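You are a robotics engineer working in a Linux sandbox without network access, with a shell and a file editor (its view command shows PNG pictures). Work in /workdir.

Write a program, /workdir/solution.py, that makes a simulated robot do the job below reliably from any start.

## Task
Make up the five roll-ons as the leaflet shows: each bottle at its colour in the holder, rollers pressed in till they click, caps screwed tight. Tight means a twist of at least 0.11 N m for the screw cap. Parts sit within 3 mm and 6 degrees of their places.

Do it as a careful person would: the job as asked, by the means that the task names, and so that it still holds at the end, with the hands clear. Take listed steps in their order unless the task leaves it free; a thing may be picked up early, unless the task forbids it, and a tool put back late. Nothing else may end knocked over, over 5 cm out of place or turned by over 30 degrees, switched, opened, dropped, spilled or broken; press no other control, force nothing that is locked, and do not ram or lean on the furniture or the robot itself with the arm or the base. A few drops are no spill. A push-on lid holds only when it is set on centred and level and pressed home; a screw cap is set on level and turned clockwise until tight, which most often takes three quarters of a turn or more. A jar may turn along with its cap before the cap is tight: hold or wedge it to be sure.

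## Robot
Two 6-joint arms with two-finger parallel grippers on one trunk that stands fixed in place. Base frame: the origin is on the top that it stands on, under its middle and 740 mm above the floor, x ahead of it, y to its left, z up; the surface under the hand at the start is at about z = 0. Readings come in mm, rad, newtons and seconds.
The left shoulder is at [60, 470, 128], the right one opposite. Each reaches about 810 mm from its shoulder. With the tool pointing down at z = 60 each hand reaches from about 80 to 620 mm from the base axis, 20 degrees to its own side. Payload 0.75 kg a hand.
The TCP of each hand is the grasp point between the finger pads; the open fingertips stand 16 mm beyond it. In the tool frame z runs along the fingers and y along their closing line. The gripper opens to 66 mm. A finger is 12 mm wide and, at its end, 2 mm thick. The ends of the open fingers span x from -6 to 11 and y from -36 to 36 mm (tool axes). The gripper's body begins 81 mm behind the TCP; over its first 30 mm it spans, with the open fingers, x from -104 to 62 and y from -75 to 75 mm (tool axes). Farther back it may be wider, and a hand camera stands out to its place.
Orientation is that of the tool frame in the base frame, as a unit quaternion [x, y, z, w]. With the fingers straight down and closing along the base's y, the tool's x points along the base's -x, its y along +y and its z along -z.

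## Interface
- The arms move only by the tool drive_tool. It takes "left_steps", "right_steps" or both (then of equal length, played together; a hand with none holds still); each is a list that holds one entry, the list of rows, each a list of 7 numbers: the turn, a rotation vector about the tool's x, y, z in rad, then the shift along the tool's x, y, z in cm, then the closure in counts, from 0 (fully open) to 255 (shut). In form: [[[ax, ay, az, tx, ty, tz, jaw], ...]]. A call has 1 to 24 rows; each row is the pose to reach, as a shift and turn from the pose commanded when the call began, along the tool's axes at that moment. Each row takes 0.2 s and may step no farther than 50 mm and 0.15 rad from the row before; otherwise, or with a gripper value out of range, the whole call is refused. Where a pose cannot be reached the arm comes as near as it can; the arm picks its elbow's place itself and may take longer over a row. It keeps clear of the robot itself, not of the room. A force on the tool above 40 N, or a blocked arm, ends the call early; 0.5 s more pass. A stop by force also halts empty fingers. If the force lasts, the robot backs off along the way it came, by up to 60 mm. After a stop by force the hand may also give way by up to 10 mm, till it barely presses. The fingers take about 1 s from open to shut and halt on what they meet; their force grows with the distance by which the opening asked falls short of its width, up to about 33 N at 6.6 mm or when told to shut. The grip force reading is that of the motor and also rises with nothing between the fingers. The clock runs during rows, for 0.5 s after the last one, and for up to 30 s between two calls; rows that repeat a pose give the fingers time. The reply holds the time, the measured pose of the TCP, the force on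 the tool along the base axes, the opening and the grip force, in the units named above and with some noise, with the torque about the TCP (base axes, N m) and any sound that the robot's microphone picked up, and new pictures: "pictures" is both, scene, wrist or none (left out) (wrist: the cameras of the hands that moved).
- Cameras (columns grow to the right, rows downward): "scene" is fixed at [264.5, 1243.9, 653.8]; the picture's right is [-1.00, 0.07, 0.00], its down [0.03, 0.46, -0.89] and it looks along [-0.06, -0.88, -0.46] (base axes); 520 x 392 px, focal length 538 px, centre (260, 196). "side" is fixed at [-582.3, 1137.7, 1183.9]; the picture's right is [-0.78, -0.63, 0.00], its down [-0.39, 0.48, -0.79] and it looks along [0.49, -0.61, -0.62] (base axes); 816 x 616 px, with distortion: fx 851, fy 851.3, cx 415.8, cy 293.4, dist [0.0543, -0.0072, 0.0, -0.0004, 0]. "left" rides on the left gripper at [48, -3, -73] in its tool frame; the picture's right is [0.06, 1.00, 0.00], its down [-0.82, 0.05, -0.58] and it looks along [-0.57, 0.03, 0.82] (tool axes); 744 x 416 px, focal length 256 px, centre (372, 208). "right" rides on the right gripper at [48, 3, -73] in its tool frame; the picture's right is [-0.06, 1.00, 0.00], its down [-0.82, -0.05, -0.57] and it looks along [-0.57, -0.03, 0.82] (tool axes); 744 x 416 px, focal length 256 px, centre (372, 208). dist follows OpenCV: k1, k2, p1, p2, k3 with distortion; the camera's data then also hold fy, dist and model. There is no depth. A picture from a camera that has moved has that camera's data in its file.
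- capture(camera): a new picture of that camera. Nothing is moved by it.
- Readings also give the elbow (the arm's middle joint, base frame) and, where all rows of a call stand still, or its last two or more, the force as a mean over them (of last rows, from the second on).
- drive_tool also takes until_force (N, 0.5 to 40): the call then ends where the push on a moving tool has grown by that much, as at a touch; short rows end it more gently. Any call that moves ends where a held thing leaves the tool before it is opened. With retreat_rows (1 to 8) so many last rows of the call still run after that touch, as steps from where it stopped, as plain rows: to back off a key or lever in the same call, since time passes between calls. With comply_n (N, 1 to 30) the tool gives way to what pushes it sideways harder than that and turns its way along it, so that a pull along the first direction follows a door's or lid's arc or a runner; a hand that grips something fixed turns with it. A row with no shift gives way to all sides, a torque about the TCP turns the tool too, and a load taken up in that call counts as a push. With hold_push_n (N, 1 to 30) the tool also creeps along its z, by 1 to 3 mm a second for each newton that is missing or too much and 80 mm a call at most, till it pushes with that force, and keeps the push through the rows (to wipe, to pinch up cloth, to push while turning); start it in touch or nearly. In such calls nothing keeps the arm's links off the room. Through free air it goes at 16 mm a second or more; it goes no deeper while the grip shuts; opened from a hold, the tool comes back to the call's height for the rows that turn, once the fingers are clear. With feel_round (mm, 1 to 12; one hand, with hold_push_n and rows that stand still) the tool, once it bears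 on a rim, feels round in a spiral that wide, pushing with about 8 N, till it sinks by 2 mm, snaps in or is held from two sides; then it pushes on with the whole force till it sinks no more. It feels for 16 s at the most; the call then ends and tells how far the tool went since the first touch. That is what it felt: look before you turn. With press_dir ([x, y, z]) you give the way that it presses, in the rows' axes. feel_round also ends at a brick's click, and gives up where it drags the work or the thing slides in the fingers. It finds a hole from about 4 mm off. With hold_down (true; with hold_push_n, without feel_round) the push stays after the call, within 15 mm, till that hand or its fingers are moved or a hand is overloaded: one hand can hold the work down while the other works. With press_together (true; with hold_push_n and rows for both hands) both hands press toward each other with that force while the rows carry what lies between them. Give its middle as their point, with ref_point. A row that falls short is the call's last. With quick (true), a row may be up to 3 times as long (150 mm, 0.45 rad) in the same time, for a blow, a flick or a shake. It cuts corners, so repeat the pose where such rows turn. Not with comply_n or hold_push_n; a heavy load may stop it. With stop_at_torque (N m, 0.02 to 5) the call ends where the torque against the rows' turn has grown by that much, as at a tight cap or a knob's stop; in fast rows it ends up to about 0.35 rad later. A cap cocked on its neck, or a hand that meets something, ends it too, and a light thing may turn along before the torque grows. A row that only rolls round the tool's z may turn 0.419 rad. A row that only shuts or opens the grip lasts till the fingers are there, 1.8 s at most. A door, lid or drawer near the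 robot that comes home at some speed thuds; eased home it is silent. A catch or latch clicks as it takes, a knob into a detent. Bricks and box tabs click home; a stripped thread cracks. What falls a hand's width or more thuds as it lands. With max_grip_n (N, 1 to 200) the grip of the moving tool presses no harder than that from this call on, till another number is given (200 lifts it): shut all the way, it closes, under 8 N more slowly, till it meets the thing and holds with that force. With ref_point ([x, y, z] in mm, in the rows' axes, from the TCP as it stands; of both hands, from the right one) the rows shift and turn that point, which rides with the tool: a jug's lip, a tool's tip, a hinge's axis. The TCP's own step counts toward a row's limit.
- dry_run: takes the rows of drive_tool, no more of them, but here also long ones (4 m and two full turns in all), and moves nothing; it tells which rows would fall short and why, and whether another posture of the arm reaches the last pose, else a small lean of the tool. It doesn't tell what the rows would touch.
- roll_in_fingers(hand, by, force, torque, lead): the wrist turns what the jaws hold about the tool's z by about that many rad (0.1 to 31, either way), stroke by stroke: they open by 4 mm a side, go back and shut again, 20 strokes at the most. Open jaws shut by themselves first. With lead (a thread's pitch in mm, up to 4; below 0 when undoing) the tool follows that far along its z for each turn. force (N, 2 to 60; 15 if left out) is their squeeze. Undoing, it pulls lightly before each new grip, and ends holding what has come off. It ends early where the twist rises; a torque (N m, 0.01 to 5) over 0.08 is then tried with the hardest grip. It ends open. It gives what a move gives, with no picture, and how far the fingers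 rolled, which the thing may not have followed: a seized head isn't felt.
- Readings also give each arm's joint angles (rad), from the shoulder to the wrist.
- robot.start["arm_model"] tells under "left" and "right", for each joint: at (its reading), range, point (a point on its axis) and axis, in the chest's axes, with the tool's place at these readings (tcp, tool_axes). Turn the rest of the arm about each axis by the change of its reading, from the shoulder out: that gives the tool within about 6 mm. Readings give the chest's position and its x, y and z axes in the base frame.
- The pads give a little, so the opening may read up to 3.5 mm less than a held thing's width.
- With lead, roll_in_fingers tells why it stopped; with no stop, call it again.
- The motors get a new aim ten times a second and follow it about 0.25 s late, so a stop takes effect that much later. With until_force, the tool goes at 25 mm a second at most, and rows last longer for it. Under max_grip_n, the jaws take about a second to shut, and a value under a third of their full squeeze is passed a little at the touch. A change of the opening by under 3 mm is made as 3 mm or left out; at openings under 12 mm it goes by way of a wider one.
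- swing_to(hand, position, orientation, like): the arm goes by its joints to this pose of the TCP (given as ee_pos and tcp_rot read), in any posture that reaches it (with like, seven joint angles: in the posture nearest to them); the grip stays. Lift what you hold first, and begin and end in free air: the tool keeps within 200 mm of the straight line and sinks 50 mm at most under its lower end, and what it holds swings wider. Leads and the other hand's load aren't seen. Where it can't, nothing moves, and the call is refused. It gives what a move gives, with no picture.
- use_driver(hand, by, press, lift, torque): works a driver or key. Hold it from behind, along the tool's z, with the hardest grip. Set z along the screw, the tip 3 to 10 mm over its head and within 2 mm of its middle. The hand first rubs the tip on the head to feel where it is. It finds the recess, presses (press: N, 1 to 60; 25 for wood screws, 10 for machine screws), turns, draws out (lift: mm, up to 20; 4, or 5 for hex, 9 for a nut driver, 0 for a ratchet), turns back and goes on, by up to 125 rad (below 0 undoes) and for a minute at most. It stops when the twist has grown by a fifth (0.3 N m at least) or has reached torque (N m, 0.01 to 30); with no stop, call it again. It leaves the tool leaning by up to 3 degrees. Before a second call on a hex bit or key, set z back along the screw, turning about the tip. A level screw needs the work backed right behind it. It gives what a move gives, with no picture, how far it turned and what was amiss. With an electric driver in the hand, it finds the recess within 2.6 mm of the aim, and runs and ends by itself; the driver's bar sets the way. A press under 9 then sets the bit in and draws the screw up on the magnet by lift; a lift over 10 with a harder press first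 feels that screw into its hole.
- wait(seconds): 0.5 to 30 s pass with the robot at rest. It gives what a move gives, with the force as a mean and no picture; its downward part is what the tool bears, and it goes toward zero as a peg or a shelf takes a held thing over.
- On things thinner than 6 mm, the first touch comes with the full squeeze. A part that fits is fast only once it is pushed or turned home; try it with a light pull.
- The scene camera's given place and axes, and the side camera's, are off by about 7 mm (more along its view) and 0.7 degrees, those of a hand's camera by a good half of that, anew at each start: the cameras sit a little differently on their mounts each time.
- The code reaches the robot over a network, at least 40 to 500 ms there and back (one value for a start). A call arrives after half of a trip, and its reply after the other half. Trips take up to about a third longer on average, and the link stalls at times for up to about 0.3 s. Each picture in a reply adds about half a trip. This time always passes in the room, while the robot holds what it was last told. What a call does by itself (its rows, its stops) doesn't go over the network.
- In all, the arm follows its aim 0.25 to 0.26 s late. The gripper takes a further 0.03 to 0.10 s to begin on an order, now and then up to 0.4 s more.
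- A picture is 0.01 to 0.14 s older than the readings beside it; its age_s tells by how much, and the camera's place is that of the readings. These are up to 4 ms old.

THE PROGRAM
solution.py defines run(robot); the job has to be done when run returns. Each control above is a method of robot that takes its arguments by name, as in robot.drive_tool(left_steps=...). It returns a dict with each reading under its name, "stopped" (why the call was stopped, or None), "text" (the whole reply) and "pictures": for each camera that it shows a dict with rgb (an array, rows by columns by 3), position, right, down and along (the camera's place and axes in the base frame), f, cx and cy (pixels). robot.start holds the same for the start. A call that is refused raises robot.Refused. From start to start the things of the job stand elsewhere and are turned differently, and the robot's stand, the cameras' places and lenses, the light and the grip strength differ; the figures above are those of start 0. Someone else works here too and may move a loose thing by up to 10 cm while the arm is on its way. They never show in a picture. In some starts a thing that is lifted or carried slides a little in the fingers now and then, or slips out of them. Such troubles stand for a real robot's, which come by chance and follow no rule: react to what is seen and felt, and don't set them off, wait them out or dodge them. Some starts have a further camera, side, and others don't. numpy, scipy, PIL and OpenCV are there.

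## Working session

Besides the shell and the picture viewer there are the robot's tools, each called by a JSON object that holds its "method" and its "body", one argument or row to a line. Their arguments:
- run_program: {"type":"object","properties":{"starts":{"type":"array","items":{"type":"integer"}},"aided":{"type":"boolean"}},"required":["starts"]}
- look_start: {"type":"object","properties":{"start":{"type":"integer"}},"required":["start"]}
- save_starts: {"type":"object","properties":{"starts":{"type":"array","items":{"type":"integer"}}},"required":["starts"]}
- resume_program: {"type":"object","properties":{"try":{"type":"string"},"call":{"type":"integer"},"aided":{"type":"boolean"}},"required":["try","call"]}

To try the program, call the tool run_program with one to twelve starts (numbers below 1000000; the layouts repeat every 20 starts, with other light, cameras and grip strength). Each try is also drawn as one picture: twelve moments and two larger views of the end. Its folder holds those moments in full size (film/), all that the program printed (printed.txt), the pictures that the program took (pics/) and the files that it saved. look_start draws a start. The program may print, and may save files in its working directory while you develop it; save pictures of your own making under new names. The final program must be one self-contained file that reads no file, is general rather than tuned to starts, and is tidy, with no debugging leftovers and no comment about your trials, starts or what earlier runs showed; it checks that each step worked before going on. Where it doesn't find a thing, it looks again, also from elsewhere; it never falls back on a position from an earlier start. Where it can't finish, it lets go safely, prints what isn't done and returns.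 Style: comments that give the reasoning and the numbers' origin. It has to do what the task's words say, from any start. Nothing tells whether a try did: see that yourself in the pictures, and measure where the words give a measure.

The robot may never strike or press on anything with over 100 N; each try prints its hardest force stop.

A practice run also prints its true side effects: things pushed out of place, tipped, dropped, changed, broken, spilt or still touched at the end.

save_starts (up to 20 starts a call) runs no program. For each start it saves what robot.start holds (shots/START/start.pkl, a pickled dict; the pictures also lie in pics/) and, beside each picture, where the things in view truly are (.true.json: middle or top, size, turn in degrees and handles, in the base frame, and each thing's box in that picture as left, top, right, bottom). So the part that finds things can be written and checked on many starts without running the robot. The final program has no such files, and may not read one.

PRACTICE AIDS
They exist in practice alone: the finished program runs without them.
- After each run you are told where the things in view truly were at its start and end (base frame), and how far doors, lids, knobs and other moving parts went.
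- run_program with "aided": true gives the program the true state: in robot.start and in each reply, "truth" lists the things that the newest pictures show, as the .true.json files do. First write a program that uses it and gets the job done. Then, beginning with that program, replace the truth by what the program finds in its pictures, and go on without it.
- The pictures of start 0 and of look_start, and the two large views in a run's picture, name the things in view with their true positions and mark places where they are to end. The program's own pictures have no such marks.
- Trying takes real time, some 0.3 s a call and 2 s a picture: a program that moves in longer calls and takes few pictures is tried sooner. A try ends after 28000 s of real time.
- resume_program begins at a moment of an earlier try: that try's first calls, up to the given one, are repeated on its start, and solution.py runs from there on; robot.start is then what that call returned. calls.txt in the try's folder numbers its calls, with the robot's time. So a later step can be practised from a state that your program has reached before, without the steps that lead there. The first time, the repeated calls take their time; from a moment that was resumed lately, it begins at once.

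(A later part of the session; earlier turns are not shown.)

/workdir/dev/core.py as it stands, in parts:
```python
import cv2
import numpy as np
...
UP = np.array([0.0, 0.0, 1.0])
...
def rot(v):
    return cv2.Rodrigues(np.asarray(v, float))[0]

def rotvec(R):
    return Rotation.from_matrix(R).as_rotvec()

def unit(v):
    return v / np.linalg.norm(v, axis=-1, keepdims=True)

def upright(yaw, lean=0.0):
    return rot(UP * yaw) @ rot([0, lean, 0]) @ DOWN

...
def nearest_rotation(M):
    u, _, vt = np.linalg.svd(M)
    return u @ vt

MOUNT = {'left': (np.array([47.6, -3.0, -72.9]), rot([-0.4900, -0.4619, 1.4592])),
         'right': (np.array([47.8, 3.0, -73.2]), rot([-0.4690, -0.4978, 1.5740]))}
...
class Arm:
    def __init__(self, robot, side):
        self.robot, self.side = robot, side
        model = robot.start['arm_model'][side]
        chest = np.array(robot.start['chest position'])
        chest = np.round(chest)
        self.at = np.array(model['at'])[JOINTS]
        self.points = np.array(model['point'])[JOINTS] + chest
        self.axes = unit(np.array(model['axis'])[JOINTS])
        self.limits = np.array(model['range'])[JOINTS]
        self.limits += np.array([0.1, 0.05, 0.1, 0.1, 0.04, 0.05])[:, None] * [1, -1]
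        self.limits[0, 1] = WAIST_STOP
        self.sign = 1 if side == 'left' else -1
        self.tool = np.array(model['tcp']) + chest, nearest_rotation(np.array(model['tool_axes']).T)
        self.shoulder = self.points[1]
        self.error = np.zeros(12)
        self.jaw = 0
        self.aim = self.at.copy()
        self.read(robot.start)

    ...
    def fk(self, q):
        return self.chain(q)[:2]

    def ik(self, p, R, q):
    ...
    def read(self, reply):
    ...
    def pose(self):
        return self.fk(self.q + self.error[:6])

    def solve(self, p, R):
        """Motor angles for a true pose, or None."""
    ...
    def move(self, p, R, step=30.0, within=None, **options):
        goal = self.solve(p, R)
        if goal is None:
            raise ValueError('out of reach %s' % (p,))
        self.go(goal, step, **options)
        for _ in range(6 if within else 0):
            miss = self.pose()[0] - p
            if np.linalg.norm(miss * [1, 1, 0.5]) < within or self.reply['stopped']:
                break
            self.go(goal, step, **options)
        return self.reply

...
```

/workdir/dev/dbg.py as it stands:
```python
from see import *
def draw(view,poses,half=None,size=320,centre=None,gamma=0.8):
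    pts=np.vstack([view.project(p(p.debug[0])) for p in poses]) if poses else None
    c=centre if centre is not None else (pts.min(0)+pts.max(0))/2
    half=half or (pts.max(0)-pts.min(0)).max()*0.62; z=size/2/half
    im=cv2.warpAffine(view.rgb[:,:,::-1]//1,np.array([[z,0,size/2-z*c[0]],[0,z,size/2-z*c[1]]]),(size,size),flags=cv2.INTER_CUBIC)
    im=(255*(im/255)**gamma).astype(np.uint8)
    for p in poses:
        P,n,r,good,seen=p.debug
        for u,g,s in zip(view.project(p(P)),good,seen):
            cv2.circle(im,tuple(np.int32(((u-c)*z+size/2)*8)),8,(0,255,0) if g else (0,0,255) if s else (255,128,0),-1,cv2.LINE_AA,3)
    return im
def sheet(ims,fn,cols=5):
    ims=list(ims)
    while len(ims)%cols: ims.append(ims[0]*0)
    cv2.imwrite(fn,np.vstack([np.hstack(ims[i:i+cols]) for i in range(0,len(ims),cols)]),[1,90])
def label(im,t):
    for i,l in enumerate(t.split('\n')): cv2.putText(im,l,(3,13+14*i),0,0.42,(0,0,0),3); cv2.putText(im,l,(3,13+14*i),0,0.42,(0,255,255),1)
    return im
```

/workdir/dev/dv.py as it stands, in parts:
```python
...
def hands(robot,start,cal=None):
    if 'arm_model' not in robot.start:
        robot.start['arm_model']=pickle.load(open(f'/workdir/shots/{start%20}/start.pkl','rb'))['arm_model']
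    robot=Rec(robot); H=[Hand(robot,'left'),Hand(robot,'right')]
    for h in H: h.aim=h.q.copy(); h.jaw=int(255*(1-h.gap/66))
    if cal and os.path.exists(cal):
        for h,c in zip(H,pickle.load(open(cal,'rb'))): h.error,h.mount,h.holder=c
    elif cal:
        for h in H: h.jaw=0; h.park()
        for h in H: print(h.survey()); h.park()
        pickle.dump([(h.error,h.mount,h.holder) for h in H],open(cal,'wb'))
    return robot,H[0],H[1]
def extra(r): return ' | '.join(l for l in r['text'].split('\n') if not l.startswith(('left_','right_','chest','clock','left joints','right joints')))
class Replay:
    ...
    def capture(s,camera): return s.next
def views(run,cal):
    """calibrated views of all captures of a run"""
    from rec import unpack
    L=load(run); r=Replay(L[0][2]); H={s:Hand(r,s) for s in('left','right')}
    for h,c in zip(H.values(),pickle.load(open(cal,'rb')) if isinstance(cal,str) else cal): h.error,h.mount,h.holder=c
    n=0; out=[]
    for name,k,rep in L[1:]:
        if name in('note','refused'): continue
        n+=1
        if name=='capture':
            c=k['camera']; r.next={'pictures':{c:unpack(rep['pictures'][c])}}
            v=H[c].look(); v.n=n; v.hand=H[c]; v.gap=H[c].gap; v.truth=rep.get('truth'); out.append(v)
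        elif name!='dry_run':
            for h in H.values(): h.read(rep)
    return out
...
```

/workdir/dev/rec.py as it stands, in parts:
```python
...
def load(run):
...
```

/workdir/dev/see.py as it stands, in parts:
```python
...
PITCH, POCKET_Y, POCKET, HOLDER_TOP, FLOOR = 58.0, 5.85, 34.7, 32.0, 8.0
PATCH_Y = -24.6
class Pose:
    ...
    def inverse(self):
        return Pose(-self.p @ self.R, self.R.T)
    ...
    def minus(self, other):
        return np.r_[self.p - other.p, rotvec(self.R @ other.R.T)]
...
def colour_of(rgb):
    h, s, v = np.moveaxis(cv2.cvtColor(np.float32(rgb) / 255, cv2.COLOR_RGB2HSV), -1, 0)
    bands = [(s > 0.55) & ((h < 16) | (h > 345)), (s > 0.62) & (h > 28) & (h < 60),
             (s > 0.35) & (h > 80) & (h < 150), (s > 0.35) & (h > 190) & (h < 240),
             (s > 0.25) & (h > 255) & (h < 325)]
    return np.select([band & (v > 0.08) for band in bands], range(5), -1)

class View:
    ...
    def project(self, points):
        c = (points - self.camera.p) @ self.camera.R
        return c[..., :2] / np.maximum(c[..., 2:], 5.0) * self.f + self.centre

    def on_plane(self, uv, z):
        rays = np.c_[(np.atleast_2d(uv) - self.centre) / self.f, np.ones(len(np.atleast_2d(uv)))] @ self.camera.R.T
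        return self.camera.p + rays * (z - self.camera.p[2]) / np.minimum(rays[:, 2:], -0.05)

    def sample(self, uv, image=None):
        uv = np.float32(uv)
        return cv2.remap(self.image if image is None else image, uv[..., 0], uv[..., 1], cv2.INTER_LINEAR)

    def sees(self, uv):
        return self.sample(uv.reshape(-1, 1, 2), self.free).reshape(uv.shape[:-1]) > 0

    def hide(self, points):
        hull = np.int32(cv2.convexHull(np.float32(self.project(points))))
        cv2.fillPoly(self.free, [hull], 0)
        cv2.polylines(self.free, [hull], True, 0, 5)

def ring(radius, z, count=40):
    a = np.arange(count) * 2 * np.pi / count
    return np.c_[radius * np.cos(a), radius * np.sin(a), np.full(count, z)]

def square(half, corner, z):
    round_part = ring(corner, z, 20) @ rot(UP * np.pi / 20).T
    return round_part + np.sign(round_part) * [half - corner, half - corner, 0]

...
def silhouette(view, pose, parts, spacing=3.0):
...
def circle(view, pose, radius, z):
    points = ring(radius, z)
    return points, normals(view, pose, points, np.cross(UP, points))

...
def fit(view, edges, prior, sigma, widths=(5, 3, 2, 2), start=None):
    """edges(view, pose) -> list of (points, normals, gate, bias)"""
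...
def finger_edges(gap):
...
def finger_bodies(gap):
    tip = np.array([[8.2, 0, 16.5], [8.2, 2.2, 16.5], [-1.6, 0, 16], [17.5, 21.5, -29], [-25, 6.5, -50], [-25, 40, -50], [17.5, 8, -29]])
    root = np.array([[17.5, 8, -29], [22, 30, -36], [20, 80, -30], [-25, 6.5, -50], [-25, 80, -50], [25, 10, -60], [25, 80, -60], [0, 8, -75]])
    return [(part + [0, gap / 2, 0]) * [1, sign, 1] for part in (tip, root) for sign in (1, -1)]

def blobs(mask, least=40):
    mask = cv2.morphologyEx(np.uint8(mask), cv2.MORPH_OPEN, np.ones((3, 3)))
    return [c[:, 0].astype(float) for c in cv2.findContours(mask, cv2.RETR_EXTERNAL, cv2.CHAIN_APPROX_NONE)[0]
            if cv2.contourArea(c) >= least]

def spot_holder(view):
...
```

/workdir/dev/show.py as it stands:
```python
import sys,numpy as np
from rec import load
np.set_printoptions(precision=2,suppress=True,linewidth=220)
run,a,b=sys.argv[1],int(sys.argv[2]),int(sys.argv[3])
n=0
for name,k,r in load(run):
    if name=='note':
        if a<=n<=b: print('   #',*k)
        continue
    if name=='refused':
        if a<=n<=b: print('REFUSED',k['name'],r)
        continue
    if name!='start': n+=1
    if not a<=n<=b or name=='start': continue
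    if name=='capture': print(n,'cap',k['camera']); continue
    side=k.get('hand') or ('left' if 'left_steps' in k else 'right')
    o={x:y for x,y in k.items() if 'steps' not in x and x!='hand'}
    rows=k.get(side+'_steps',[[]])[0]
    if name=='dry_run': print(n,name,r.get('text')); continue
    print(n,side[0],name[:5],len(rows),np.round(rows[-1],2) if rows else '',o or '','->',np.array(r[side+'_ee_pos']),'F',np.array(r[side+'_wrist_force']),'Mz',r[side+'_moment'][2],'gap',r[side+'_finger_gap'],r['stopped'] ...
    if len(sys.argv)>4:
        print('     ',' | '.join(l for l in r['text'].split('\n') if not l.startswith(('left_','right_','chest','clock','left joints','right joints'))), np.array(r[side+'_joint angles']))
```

View /workdir/v1.jpg

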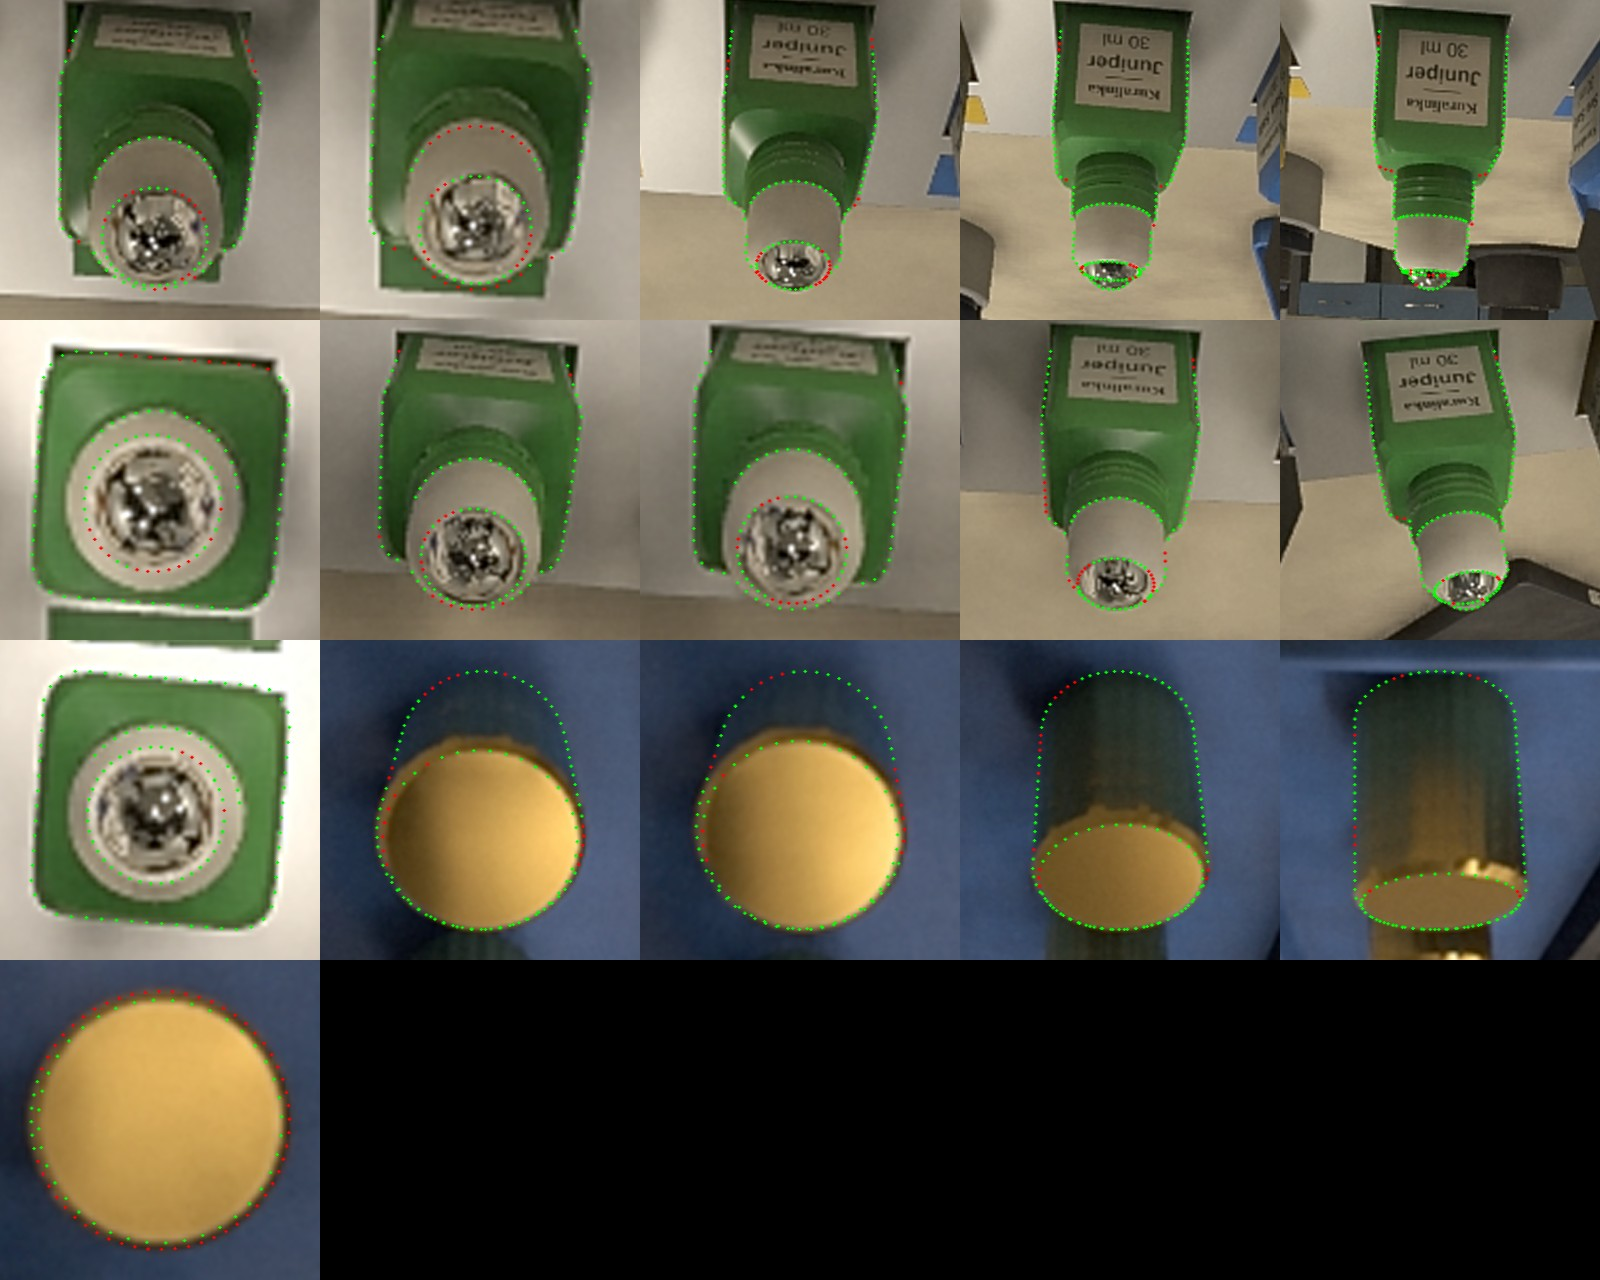

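```bash
cd /workdir/dev
cp job.py job_old.py
python3 - <<'E'
s=open('core.py').read()
s=s.replace("self.error = np.zeros(12)","self.error = np.zeros(6)").replace("self.error[:6]","self.error")
open('core.py','w').write(s)
E
cat > job.py <<'E'
from see import *

class Trouble(Exception):
    pass

LEANS = -np.arange(0, 0.56, 0.03)
QUARTERS = np.pi / 2 * np.array([1, 0, 2, 3])
ALL_ROUND = np.pi / 2 + np.pi / 12 * np.array(sorted(range(-11, 13), key=abs))

class Kind:
    def __init__(self, name, width, solids, rim, hold, mouth, seat, play, yaws):
        self.name, self.width, self.solids, self.rim, self.hold = name, width, solids, rim, hold
        self.mouth, self.seat, self.play, self.yaws = mouth, seat, play, yaws
        self.height = max(solid[:, 2].max() for solid in solids)

    def grasp(self, foot, yaw, lean):
        R = upright(yaw, lean)
        return Pose(foot + UP * self.hold - R[:, 2] * 10, R)

    def edges(self, view, pose):
        return [(*silhouette(view, pose, self.solids), anything, 0.0), (*circle(view, pose, *self.rim), anything, 0.0)]

BOTTLE = Kind('bottle', 32.0, [np.vstack([square(16, 5, 1), square(16, 5, 54), ring(10.5, 58)]),
                               np.vstack([ring(10.5, 58), ring(10.5, 72)])], (8.0, 72.0), 38.0, 24.0, 0.0, 8.0, QUARTERS)
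ROLLER = Kind('roller', 19.0, [np.vstack([ring(9.5, 9), ring(9.5, 19.2), ring(7.3, 22.5)]),
                               np.vstack([ring(6.4 * np.cos(a), 20.6 + 6.4 * np.sin(a)) for a in (0.3, 0.6, 0.9, 1.2, 1.5)])],
              (7.3, 22.5), 17.0, 72.0, 63.0, 7.0, ALL_ROUND)
CAP = Kind('cap', 28.8, [np.vstack([ring(14.4, 0), ring(14.4, 32.7), ring(13.3, 34.6)])], (13.3, 34.6), 18.0, 90.0, 60.0, 7.0, ALL_ROUND)
KINDS = BOTTLE, ROLLER, CAP

def stack(count):
    """The solids of the first parts of a roll-on, in the bottle's frame."""
    return [solid + UP * kind.seat for kind in KINDS[:count] for solid in kind.solids]

def stack_edges(count):
    def edges(view, pose):
        points, normal = silhouette(view, pose, stack(count))
        shown = points[:, 2] > BOTTLE.mouth + 4
        kind = KINDS[count - 1]
        found = [(points[shown], normal[shown], anything, 0.0), (*circle(view, pose, kind.rim[0], kind.rim[1] + kind.seat), anything, 0.0)]
        if kind is not BOTTLE:
            points, normal = silhouette(view, pose, [solid + UP * kind.seat for solid in kind.solids])
            found.append((points, normal, anything, 0.0))
        return found
    return edges

def spot_bottles(view, colour, foot):
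    def edges(view, pose):
        return [(*silhouette(view, pose, BOTTLE.solids), lambda i, o: (colour_of(i) == colour) & (colour_of(o) != colour), 0.0)]
    found = []
    for contour in blobs((colour_of(view.image) == colour) & (view.free > 0), 150):
        moments = cv2.moments(cv2.convexHull(np.float32(contour)))
        p = view.on_plane(np.array([moments['m10'], moments['m01']]) / moments['m00'], foot + 42)[0]
        size = moments['m00'] * (((p - view.camera.p) @ view.camera.R[:, 2]) / view.f) ** 2
        if 500 < size < 5000:
            tries = [fit(view, edges, Pose([p[0], p[1], foot], rot(UP * yaw)), [8, 8, 1, 0.003, 0.003, 0.3], (12, 8, 5, 3, 2))
                     for yaw in np.arange(4) * np.pi / 8]
            best = max(tries, key=lambda pose: pose.count)
            found.append(fit(view, BOTTLE.edges, best, [3, 3, 1, 0.003, 0.003, 0.1], (3, 2)))
    return found

def spot_rings(view, radius, z, count=8):
    """Middles of circles of this radius at height z."""
    scale = max(0.5, (view.camera.p[2] - z) / 300)
    grid = np.arange(-260, 261) * scale
    middle = view.on_plane(view.centre - [0, 90], z)[0]
    xs, ys = np.meshgrid(middle[0] + grid, middle[1] + grid)
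    uv = view.project(np.dstack([xs, ys, np.full(xs.shape, z)]))
    flat, free = view.sample(uv), cv2.erode(view.sample(uv, view.free), np.ones((3, 3)))
    gx, gy = cv2.Sobel(flat, -1, 1, 0) / 8, cv2.Sobel(flat, -1, 0, 1) / 8
    norm = free / (np.sum(gx * gx + gy * gy, axis=2) + 9.0)
    reach = int(radius / scale) + 3
    kx, ky = np.meshgrid(*[np.arange(-reach, reach + 1)] * 2)
    band = np.exp(-0.5 * ((np.hypot(kx, ky) - radius / scale) / 0.9) ** 2)
    band, angle = band / band.sum(), np.arctan2(ky, kx)
    score = (cv2.filter2D(np.sum(gx * gx - gy * gy, axis=2) * norm, -1, band * np.cos(2 * angle))
             + cv2.filter2D(np.sum(2 * gx * gy, axis=2) * norm, -1, band * np.sin(2 * angle)))
    peaks = np.argwhere((score == cv2.dilate(score, np.ones((2 * reach + 1,) * 2))) & (score > 0.2))
    peaks = sorted(peaks, key=lambda ij: -score[tuple(ij)])[:count]
    return [(np.array([xs[i, j], ys[i, j]]), score[i, j]) for i, j in peaks]

def see_holder(view, guess, tilt=0.003, height=1.0):
    level = Pose([*guess.p[:2], 0], rot(UP * guess.yaw))
    sigma = [20, 20, height, tilt, tilt, 0.1]
    pose = fit(view, patch_edges, level, sigma, (10, 6, 3), guess)
    if pose.count < 30:
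        pose = fit(view, holder_edges, level, [3, 3, height, tilt, tilt, 0.01], (5, 3), guess)
    return fit(view, holder_edges, level, sigma, (2.5, 2, 2), pose)

class Hand(Arm):
    def __init__(self, robot, side):
        super().__init__(robot, side)
        self.mount = Pose(*MOUNT[side])
        self.held = None

    def tool_pose(self):
        return Pose(*self.pose())

    def look(self):
        picture = self.robot.capture(camera=self.side)['pictures'][self.side]
        told = Pose(picture['position'], nearest_rotation(np.array([picture['right'], picture['down'], picture['along']]).T))
        told = told * Pose(*MOUNT[self.side]).inverse()
        q = self.ik(told.p, told.R, self.q)
        view = View(picture, None)
        view.q = self.q if q is None else q
        view.tool = Pose(*self.fk(view.q + self.error))
        view.camera = view.tool * self.mount
        for body in finger_bodies(self.gap):
            view.hide(view.tool(body))
        return view

    def find_mount(self, view):
        own = View({'rgb': view.rgb, 'f': view.f, 'cx': view.centre[0] + 0.5, 'cy': view.centre[1] + 0.5}, Pose(*MOUNT[self.side]))
        hand = fit(own, finger_edges(self.gap), Pose([0, 0, 0]), [5, 5, 5, 0.006, 0.006, 0.006], (30, 20, 10, 5, 3, 2))
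        if hand.support > 0.5:
            self.mount = hand.inverse() * own.camera
        return hand

    def reaches(self, p, R, spare=6.0):
        out = np.r_[unit(p[:2] - self.shoulder[:2]), 0]
        return self.solve(p + spare * (out - self.sign * np.cross(UP, out)), R) is not None

    def eased(self, p, R):
        """R, tipped by as little as it takes to reach p."""
        out = np.r_[unit(p[:2] - self.shoulder[:2]), 0]
        for lean in np.arange(0, 0.61, 0.03):
            for axis in (np.cross(out, UP), -self.sign * out, unit(np.cross(out, UP) - self.sign * out)):
                if self.reaches(p, rot(axis * lean) @ R, 2.0):
                    return rot(axis * lean) @ R
        raise Trouble('out of reach')

    def attitude(self, kind, foot, yaws, leans=LEANS, rise=15.0):
        """The least lean, and the first heading, at which the hand can hold a part that stands at foot."""
        for lean in leans:
            for yaw in yaws:
                tool = kind.grasp(foot, yaw, lean)
                roll = self.solve(tool.p, tool.R)
                if roll is not None and abs(roll[5]) < 2.7 and all(self.reaches(tool.p + UP * up, tool.R) for up in (0, rise)):
                    return yaw, lean
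        return None

    def travel(self, tool, height=175.0):
        here = self.tool_pose()
        if np.linalg.norm((tool.p - here.p)[:2]) > 15 or np.linalg.norm(rotvec(tool.R @ here.R.T)) > 0.5:
            for end in (here, tool):
                if end.p[2] < height - 10:
                    above = np.r_[end.p[:2], height]
                    self.move(above, self.eased(above, end.R))
        self.move(tool.p, self.eased(tool.p, tool.R))

    def park(self):
        self.travel(Pose([250, self.sign * 330, 200], upright(-self.sign * np.pi / 2)))

def raised(pose, by):
    return Pose(pose.p + UP * by, pose.R)

class Job:
    def __init__(self, robot):
        self.robot = robot
        self.left, self.right = self.hands = Hand(robot, 'left'), Hand(robot, 'right')
        self.holder = None
        self.done = [0] * 5

    def pocket(self, k):
        return self.holder * Pose([(k - 2) * PITCH, POCKET_Y, FLOOR])

    def calibrate(self, sights):
        x = np.r_[self.left.error, self.right.error, self.holder.p[:2], self.holder.yaw]
        sigma = np.r_[np.tile([0.02, 0.015, 0.02, 0.05, 0.05, 0.05], 2), 1e3, 1e3, 1e3]
        def misses(x):
            holder, errors = Pose([x[12], x[13], 0], rot(UP * x[14])), {self.left: x[:6], self.right: x[6:12]}
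            return np.concatenate([weight @ (Pose(*hand.fk(q + errors[hand])) * seen).minus(holder)
                                   for hand, q, seen, weight in sights] + [x / sigma])
        for _ in range(4):
            r = misses(x)
            J = np.array([(misses(x + d * 1e-5) - r) / 1e-5 for d in np.eye(15)]).T
            x -= np.linalg.lstsq(J, r, rcond=None)[0]
        self.left.error, self.right.error, self.holder = x[:6], x[6:12], Pose([x[12], x[13], 0], rot(UP * x[14]))
        return np.linalg.norm(misses(x)[:-15].reshape(-1, 6), axis=1)

    def sight(self, hand, view):
        self.hide_parts(view)
        guess = spot_holder(view)
        pose = guess and see_holder(view, guess, tilt=0.1, height=20)
        if pose is None or pose.count < 120:
            return []
        spread = np.linalg.inv(pose.info + 1e-6 * np.eye(6)) + np.diag(np.square([0.7, 0.7, 0.5, 0.004, 0.004, 0.004]))
        self.holder = self.holder or pose
        return [(hand, view.q, view.tool.inverse() * pose, np.linalg.cholesky(np.linalg.inv(spread)).T)]

    def hide_parts(self, view, but=None):
        for k, count in enumerate(self.done):
            if k != but:
                for solid in stack(count):
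                    view.hide(self.pocket(k)(np.maximum(solid, [-99, -99, BOTTLE.mouth])))

    def viewpoint(self, hand, yaw, view):
        marks = self.holder([[(k - 2) * PITCH, PATCH_Y + dy, HOLDER_TOP] for k in range(5) for dy in (0, 45)])
        trial, best = View({'rgb': view.rgb, 'f': view.f, 'cx': 372, 'cy': 208}, Pose([0, 0, 0]) * hand.mount), (4, None)
        for body in finger_bodies(hand.gap):
            trial.hide(body)
        for along, back, lean in itertools.product((-60, 0, 60), range(0, 201, 50), (-0.2, 0, 0.3)):
            p = self.holder([along, 0, 140])
            p[:2] += back * unit(hand.shoulder[:2] - p[:2])
            tool = Pose(p, upright(yaw, lean))
            score = trial.sees(trial.project(tool.inverse()(marks))).sum() - 0.01 * back - 0.005 * abs(along) - abs(lean)
            if score > best[0] and np.hypot(*p[:2]) > 170 and hand.reaches(tool.p, tool.R):
                best = score, tool
        return best[1]

    def survey(self):
        sights = []
        self.right.park()
        for hand in self.hands:
            s = hand.sign
            for x, y, z, yaw, lean in ((260, 150, 220, 1, 0.5), (260, 40, 190, -1, 0), (260, 40, 190, 1, 0.5),
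                                       (260, 280, 220, 1, 0.5), (200, 100, 200, -1, 0)):
                hand.move([x, s * y, z], upright(s * yaw * np.pi / 2, lean))
                view = hand.look()
                hand.find_mount(view)
                view.camera = view.tool * hand.mount
                sights += self.sight(hand, view)
                if sights:
                    break
            else:
                raise Trouble('holder not found')
            self.calibrate(sights)
            for yaw in s * np.array([0.9, -0.2, -1.3, -2.4]):
                tool = self.viewpoint(hand, yaw, view)
                if tool:
                    hand.move(tool.p, tool.R)
                    sights += self.sight(hand, hand.look())
                    res = self.calibrate(sights)
            hand.park()
        return res
E
sed -i 's/^import cv2/import itertools\n\nimport cv2/' core.py
python3 - <<'E'
s=open('dv.py').read()
s=s.replace("for h,c in zip(H.values(),pickle.load(open(cal,'rb')) if isinstance(cal,str) else cal): h.error,h.mount,h.holder=c","for h,c in zip(H.values(),pickle.load(open(cal,'rb')) if isinstance(cal,str) else cal): h.error,h.mount,h.holder=c[0][:6],c[1],c[2]")
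s=s.replace("for h,c in zip(H,pickle.load(open(cal,'rb'))): h.error,h.mount,h.holder=c","for h,c in zip(H,pickle.load(open(cal,'rb'))): h.error,h.mount,h.holder=c[0][:6],c[1],c[2]")
open('dv.py','w').write(s)
E
cd ..; python3 dev/show.py 015_start0 22 34 | cut -c1-120
cat > solution.py <<'E'
import sys
sys.path.insert(0,'/workdir/dev')
from dv import *
def run(robot):
    robot,L,R=hands(robot,0,'/workdir/dev/cal0.pkl'); ims=[]
    h=L; h.jaw=255; k=2; B=h.holder*Pose([(k-2)*PITCH,POCKET_Y,FLOOR]); yaw=h.holder.yaw+np.pi/2
    held=h.tool_pose().inverse()*Pose(h.tool_pose()([0,0,31]))
    h.travel(raised(CAP.grasp(B([0,0,90]),yaw,0),45))
    for hov in (3,3,3):
        v=h.look()
        b=fit(v,CAP.edges,v.tool*held,[.7,.5,5,.02,.02,.001],(6,3,2)); held=v.tool.inverse()*b
        for part in CAP.solids: v.hide(b(part))
        B=fit(v,stack_edges(2),B,[2,2,1,.005,.005,.05],(6,3,2)); ims.append(draw(v,[b,B],half=90))
        print('held',held.p,b.support,'bottle',B.p,B.support,'miss',b.p-B([0,0,90]))
        t=Pose(B([0,0,90+hov]),rot(UP*b.yaw))*held.inverse()
        if np.linalg.norm((b.p-B([0,0,90]))[:2])<0.8 and b.p[2]<108: break
        h.move(t.p,t.R,15,0.7)
    print('n',robot.n)
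    for d in (10,18,22,26,30,34):
        h.move(t.p-UP*d,t.R,3); print(d,h.tool_pose().p-t.p,h.force,extra(h.reply))
        if h.force[2]>6: break
    v=h.look(); ims.append(draw(v,[],half=90,centre=np.array([372,180])))
    print('n',robot.n)
    for i in range(10):
        r=h.read(robot.drive_tool(left_steps=[[[0,0,0.1*(j+1),0,0,0,255] for j in range(5)]],hold_push_n=5,stop_at_torque=0.2))
        print(i,h.tool_pose().p-t.p,round(h.q[5],2),h.force,r['left_moment'],r['stopped'],extra(r))
        if r['stopped']: break
    v=h.look(); ims.append(draw(v,[],half=90,centre=np.array([372,180])))
    sheet(ims,'b.jpg',4)
E
```

```text
22 l drive 2 [  0.   0.   0.   0.   0.   0. 255.]  -> [220.   -9.3  27.8] F [-0.5 -2.4  5.6] Mz 0.06 gap 27.6  
23 l drive 5 [ -0.    -0.    -0.02  -0.26   0.85 -14.61 255.  ]  -> [222.6  -8.9 162.7] F [ 0.3  2.7 -1.5] Mz -0.03 gap 
24 l drive 20 [  0.01  -0.01  -2.28  13.23   0.02  -0.4  255.  ]  -> [221.9 118.8 171.6] F [ 1.1 -4.4 -0.2] Mz -0.07 gap
25 l drive 3 [ -0.    -0.01  -0.34  -1.33   1.58  -0.17 255.  ]  -> [222.2 139.6 173.2] F [ 2.1 -4.8  0.7] Mz -0.04 gap 
26 l drive 1 [ -0.01  -0.01   0.01   0.37   0.27   2.05 255.  ]  -> [222.2 139.3 160.2] F [ 0.4 -0.7  1.7] Mz -0.06 gap 
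27 cap left
28 l drive 3 [ -0.01   0.     0.     0.37   0.21   3.09 255.  ]  -> [220.4 137.7 128.7] F [-0.1 -0.3  1.6] Mz 0.06 gap 2
29 cap left
30 l drive 1 [  0.01  -0.    -0.     0.57  -0.26  -0.23 255.  ]  -> [217.2 135.  125.6] F [-1.2  4.5 -0.7] Mz -0.05 gap 
31 l drive 1 [  0.02   0.01   0.     0.06  -0.21  -0.81 255.  ]  -> [219.2 133.5 128.3] F [-0.7  1.  -1.3] Mz -0.04 gap 
32 l drive 1 [ -0.     0.     0.     0.06   0.05  -0.05 255.  ]  -> [217.9 133.  128.6] F [ 0.6 -0.1 -1.8] Mz -0.01 gap 
33 cap left
34 l drive 1 [ -0.01  -0.01  -0.     0.42   0.02   0.56 255.  ]  -> [215.6 130.  128.8] F [-1.8  4.6 -1.3] Mz -0.04 gap 
```

```bash
cd /workdir; ls; ls dev runs; wc -l dev/*.py solution.py; cat solution.py
```

```text
dev
m_left.jpg
m_right.jpg
m_scene.jpg
m_side.jpg
mont.py
ov.py
pics
reach.py
runs
shots
solution.py
start0
v1.jpg
v1.png
v2.jpg
dev:
D.pkl
D2.pkl
__pycache__
a1.py
a2.py
a3.py
a4.py
a5.py
a6.py
a7.py
a8.py
a9.py
b1.py
c1.py
c2.py
c3.py
c4.py
c5.py
c6.py
cal.pkl
cal0.pkl
core.py
dbg.py
dv.py
fing.py
job.py
job_old.py
kin.py
plot.py
rec.py
see.py
show.py
vis0.py

runs:
002_start0
003_start13
003_start3
003_start6
004_start7
005_start11
005_start14
005_start8
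006_start0
006_start11
007_start0
008_start0
009_start8
010_start0
011_start0
012_start0
013_start0
014_start0
015_start0
016_start0
   17 dev/a1.py
   33 dev/a2.py
   20 dev/a3.py
   48 dev/a4.py
   19 dev/a5.py
   11 dev/a6.py
   28 dev/a7.py
   55 dev/a8.py
   22 dev/a9.py
   47 dev/b1.py
   25 dev/c1.py
   18 dev/c2.py
   21 dev/c3.py
   24 dev/c4.py
   11 dev/c5.py
   46 dev/c6.py
  168 dev/core.py
   19 dev/dbg.py
   45 dev/dv.py
   19 dev/fing.py
  235 dev/job.py
  201 dev/job_old.py
   32 dev/kin.py
   13 dev/plot.py
   34 dev/rec.py
  214 dev/see.py
   22 dev/show.py
   96 dev/vis0.py
   29 solution.py
 1572 total
import sys
sys.path.insert(0,'/workdir/dev')
from dv import *
def run(robot):
    robot,L,R=hands(robot,0,'/workdir/dev/cal0.pkl'); ims=[]
    h=L; h.jaw=255; k=2; B=h.holder*Pose([(k-2)*PITCH,POCKET_Y,FLOOR]); yaw=h.holder.yaw+np.pi/2
    held=h.tool_pose().inverse()*Pose(h.tool_pose()([0,0,31]))
    h.travel(raised(CAP.grasp(B([0,0,90]),yaw,0),45))
    for hov in (3,3,3):
        v=h.look()
        b=fit(v,CAP.edges,v.tool*held,[.7,.5,5,.02,.02,.001],(6,3,2)); held=v.tool.inverse()*b
        for part in CAP.solids: v.hide(b(part))
        B=fit(v,stack_edges(2),B,[2,2,1,.005,.005,.05],(6,3,2)); ims.append(draw(v,[b,B],half=90))
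        print('held',held.p,b.support,'bottle',B.p,B.support,'miss',b.p-B([0,0,90]))
        t=Pose(B([0,0,90+hov]),rot(UP*b.yaw))*held.inverse()
        if np.linalg.norm((b.p-B([0,0,90]))[:2])<0.8 and b.p[2]<108: break
        h.move(t.p,t.R,15,0.7)
    print('n',robot.n)
    for d in (10,18,22,26,30,34):
        h.move(t.p-UP*d,t.R,3); print(d,h.tool_pose().p-t.p,h.force,extra(h.reply))
        if h.force[2]>6: break
    v=h.look(); ims.append(draw(v,[],half=90,centre=np.array([372,180])))
    print('n',robot.n)
    for i in range(10):
        r=h.read(robot.drive_tool(left_steps=[[[0,0,0.1*(j+1),0,0,0,255] for j in range(5)]],hold_push_n=5,stop_at_torque=0.2))
        print(i,h.tool_pose().p-t.p,round(h.q[5],2),h.force,r['left_moment'],r['stopped'],extra(r))
        if r['stopped']: break
    v=h.look(); ims.append(draw(v,[],half=90,centre=np.array([372,180])))
    sheet(ims,'b.jpg',4)
```

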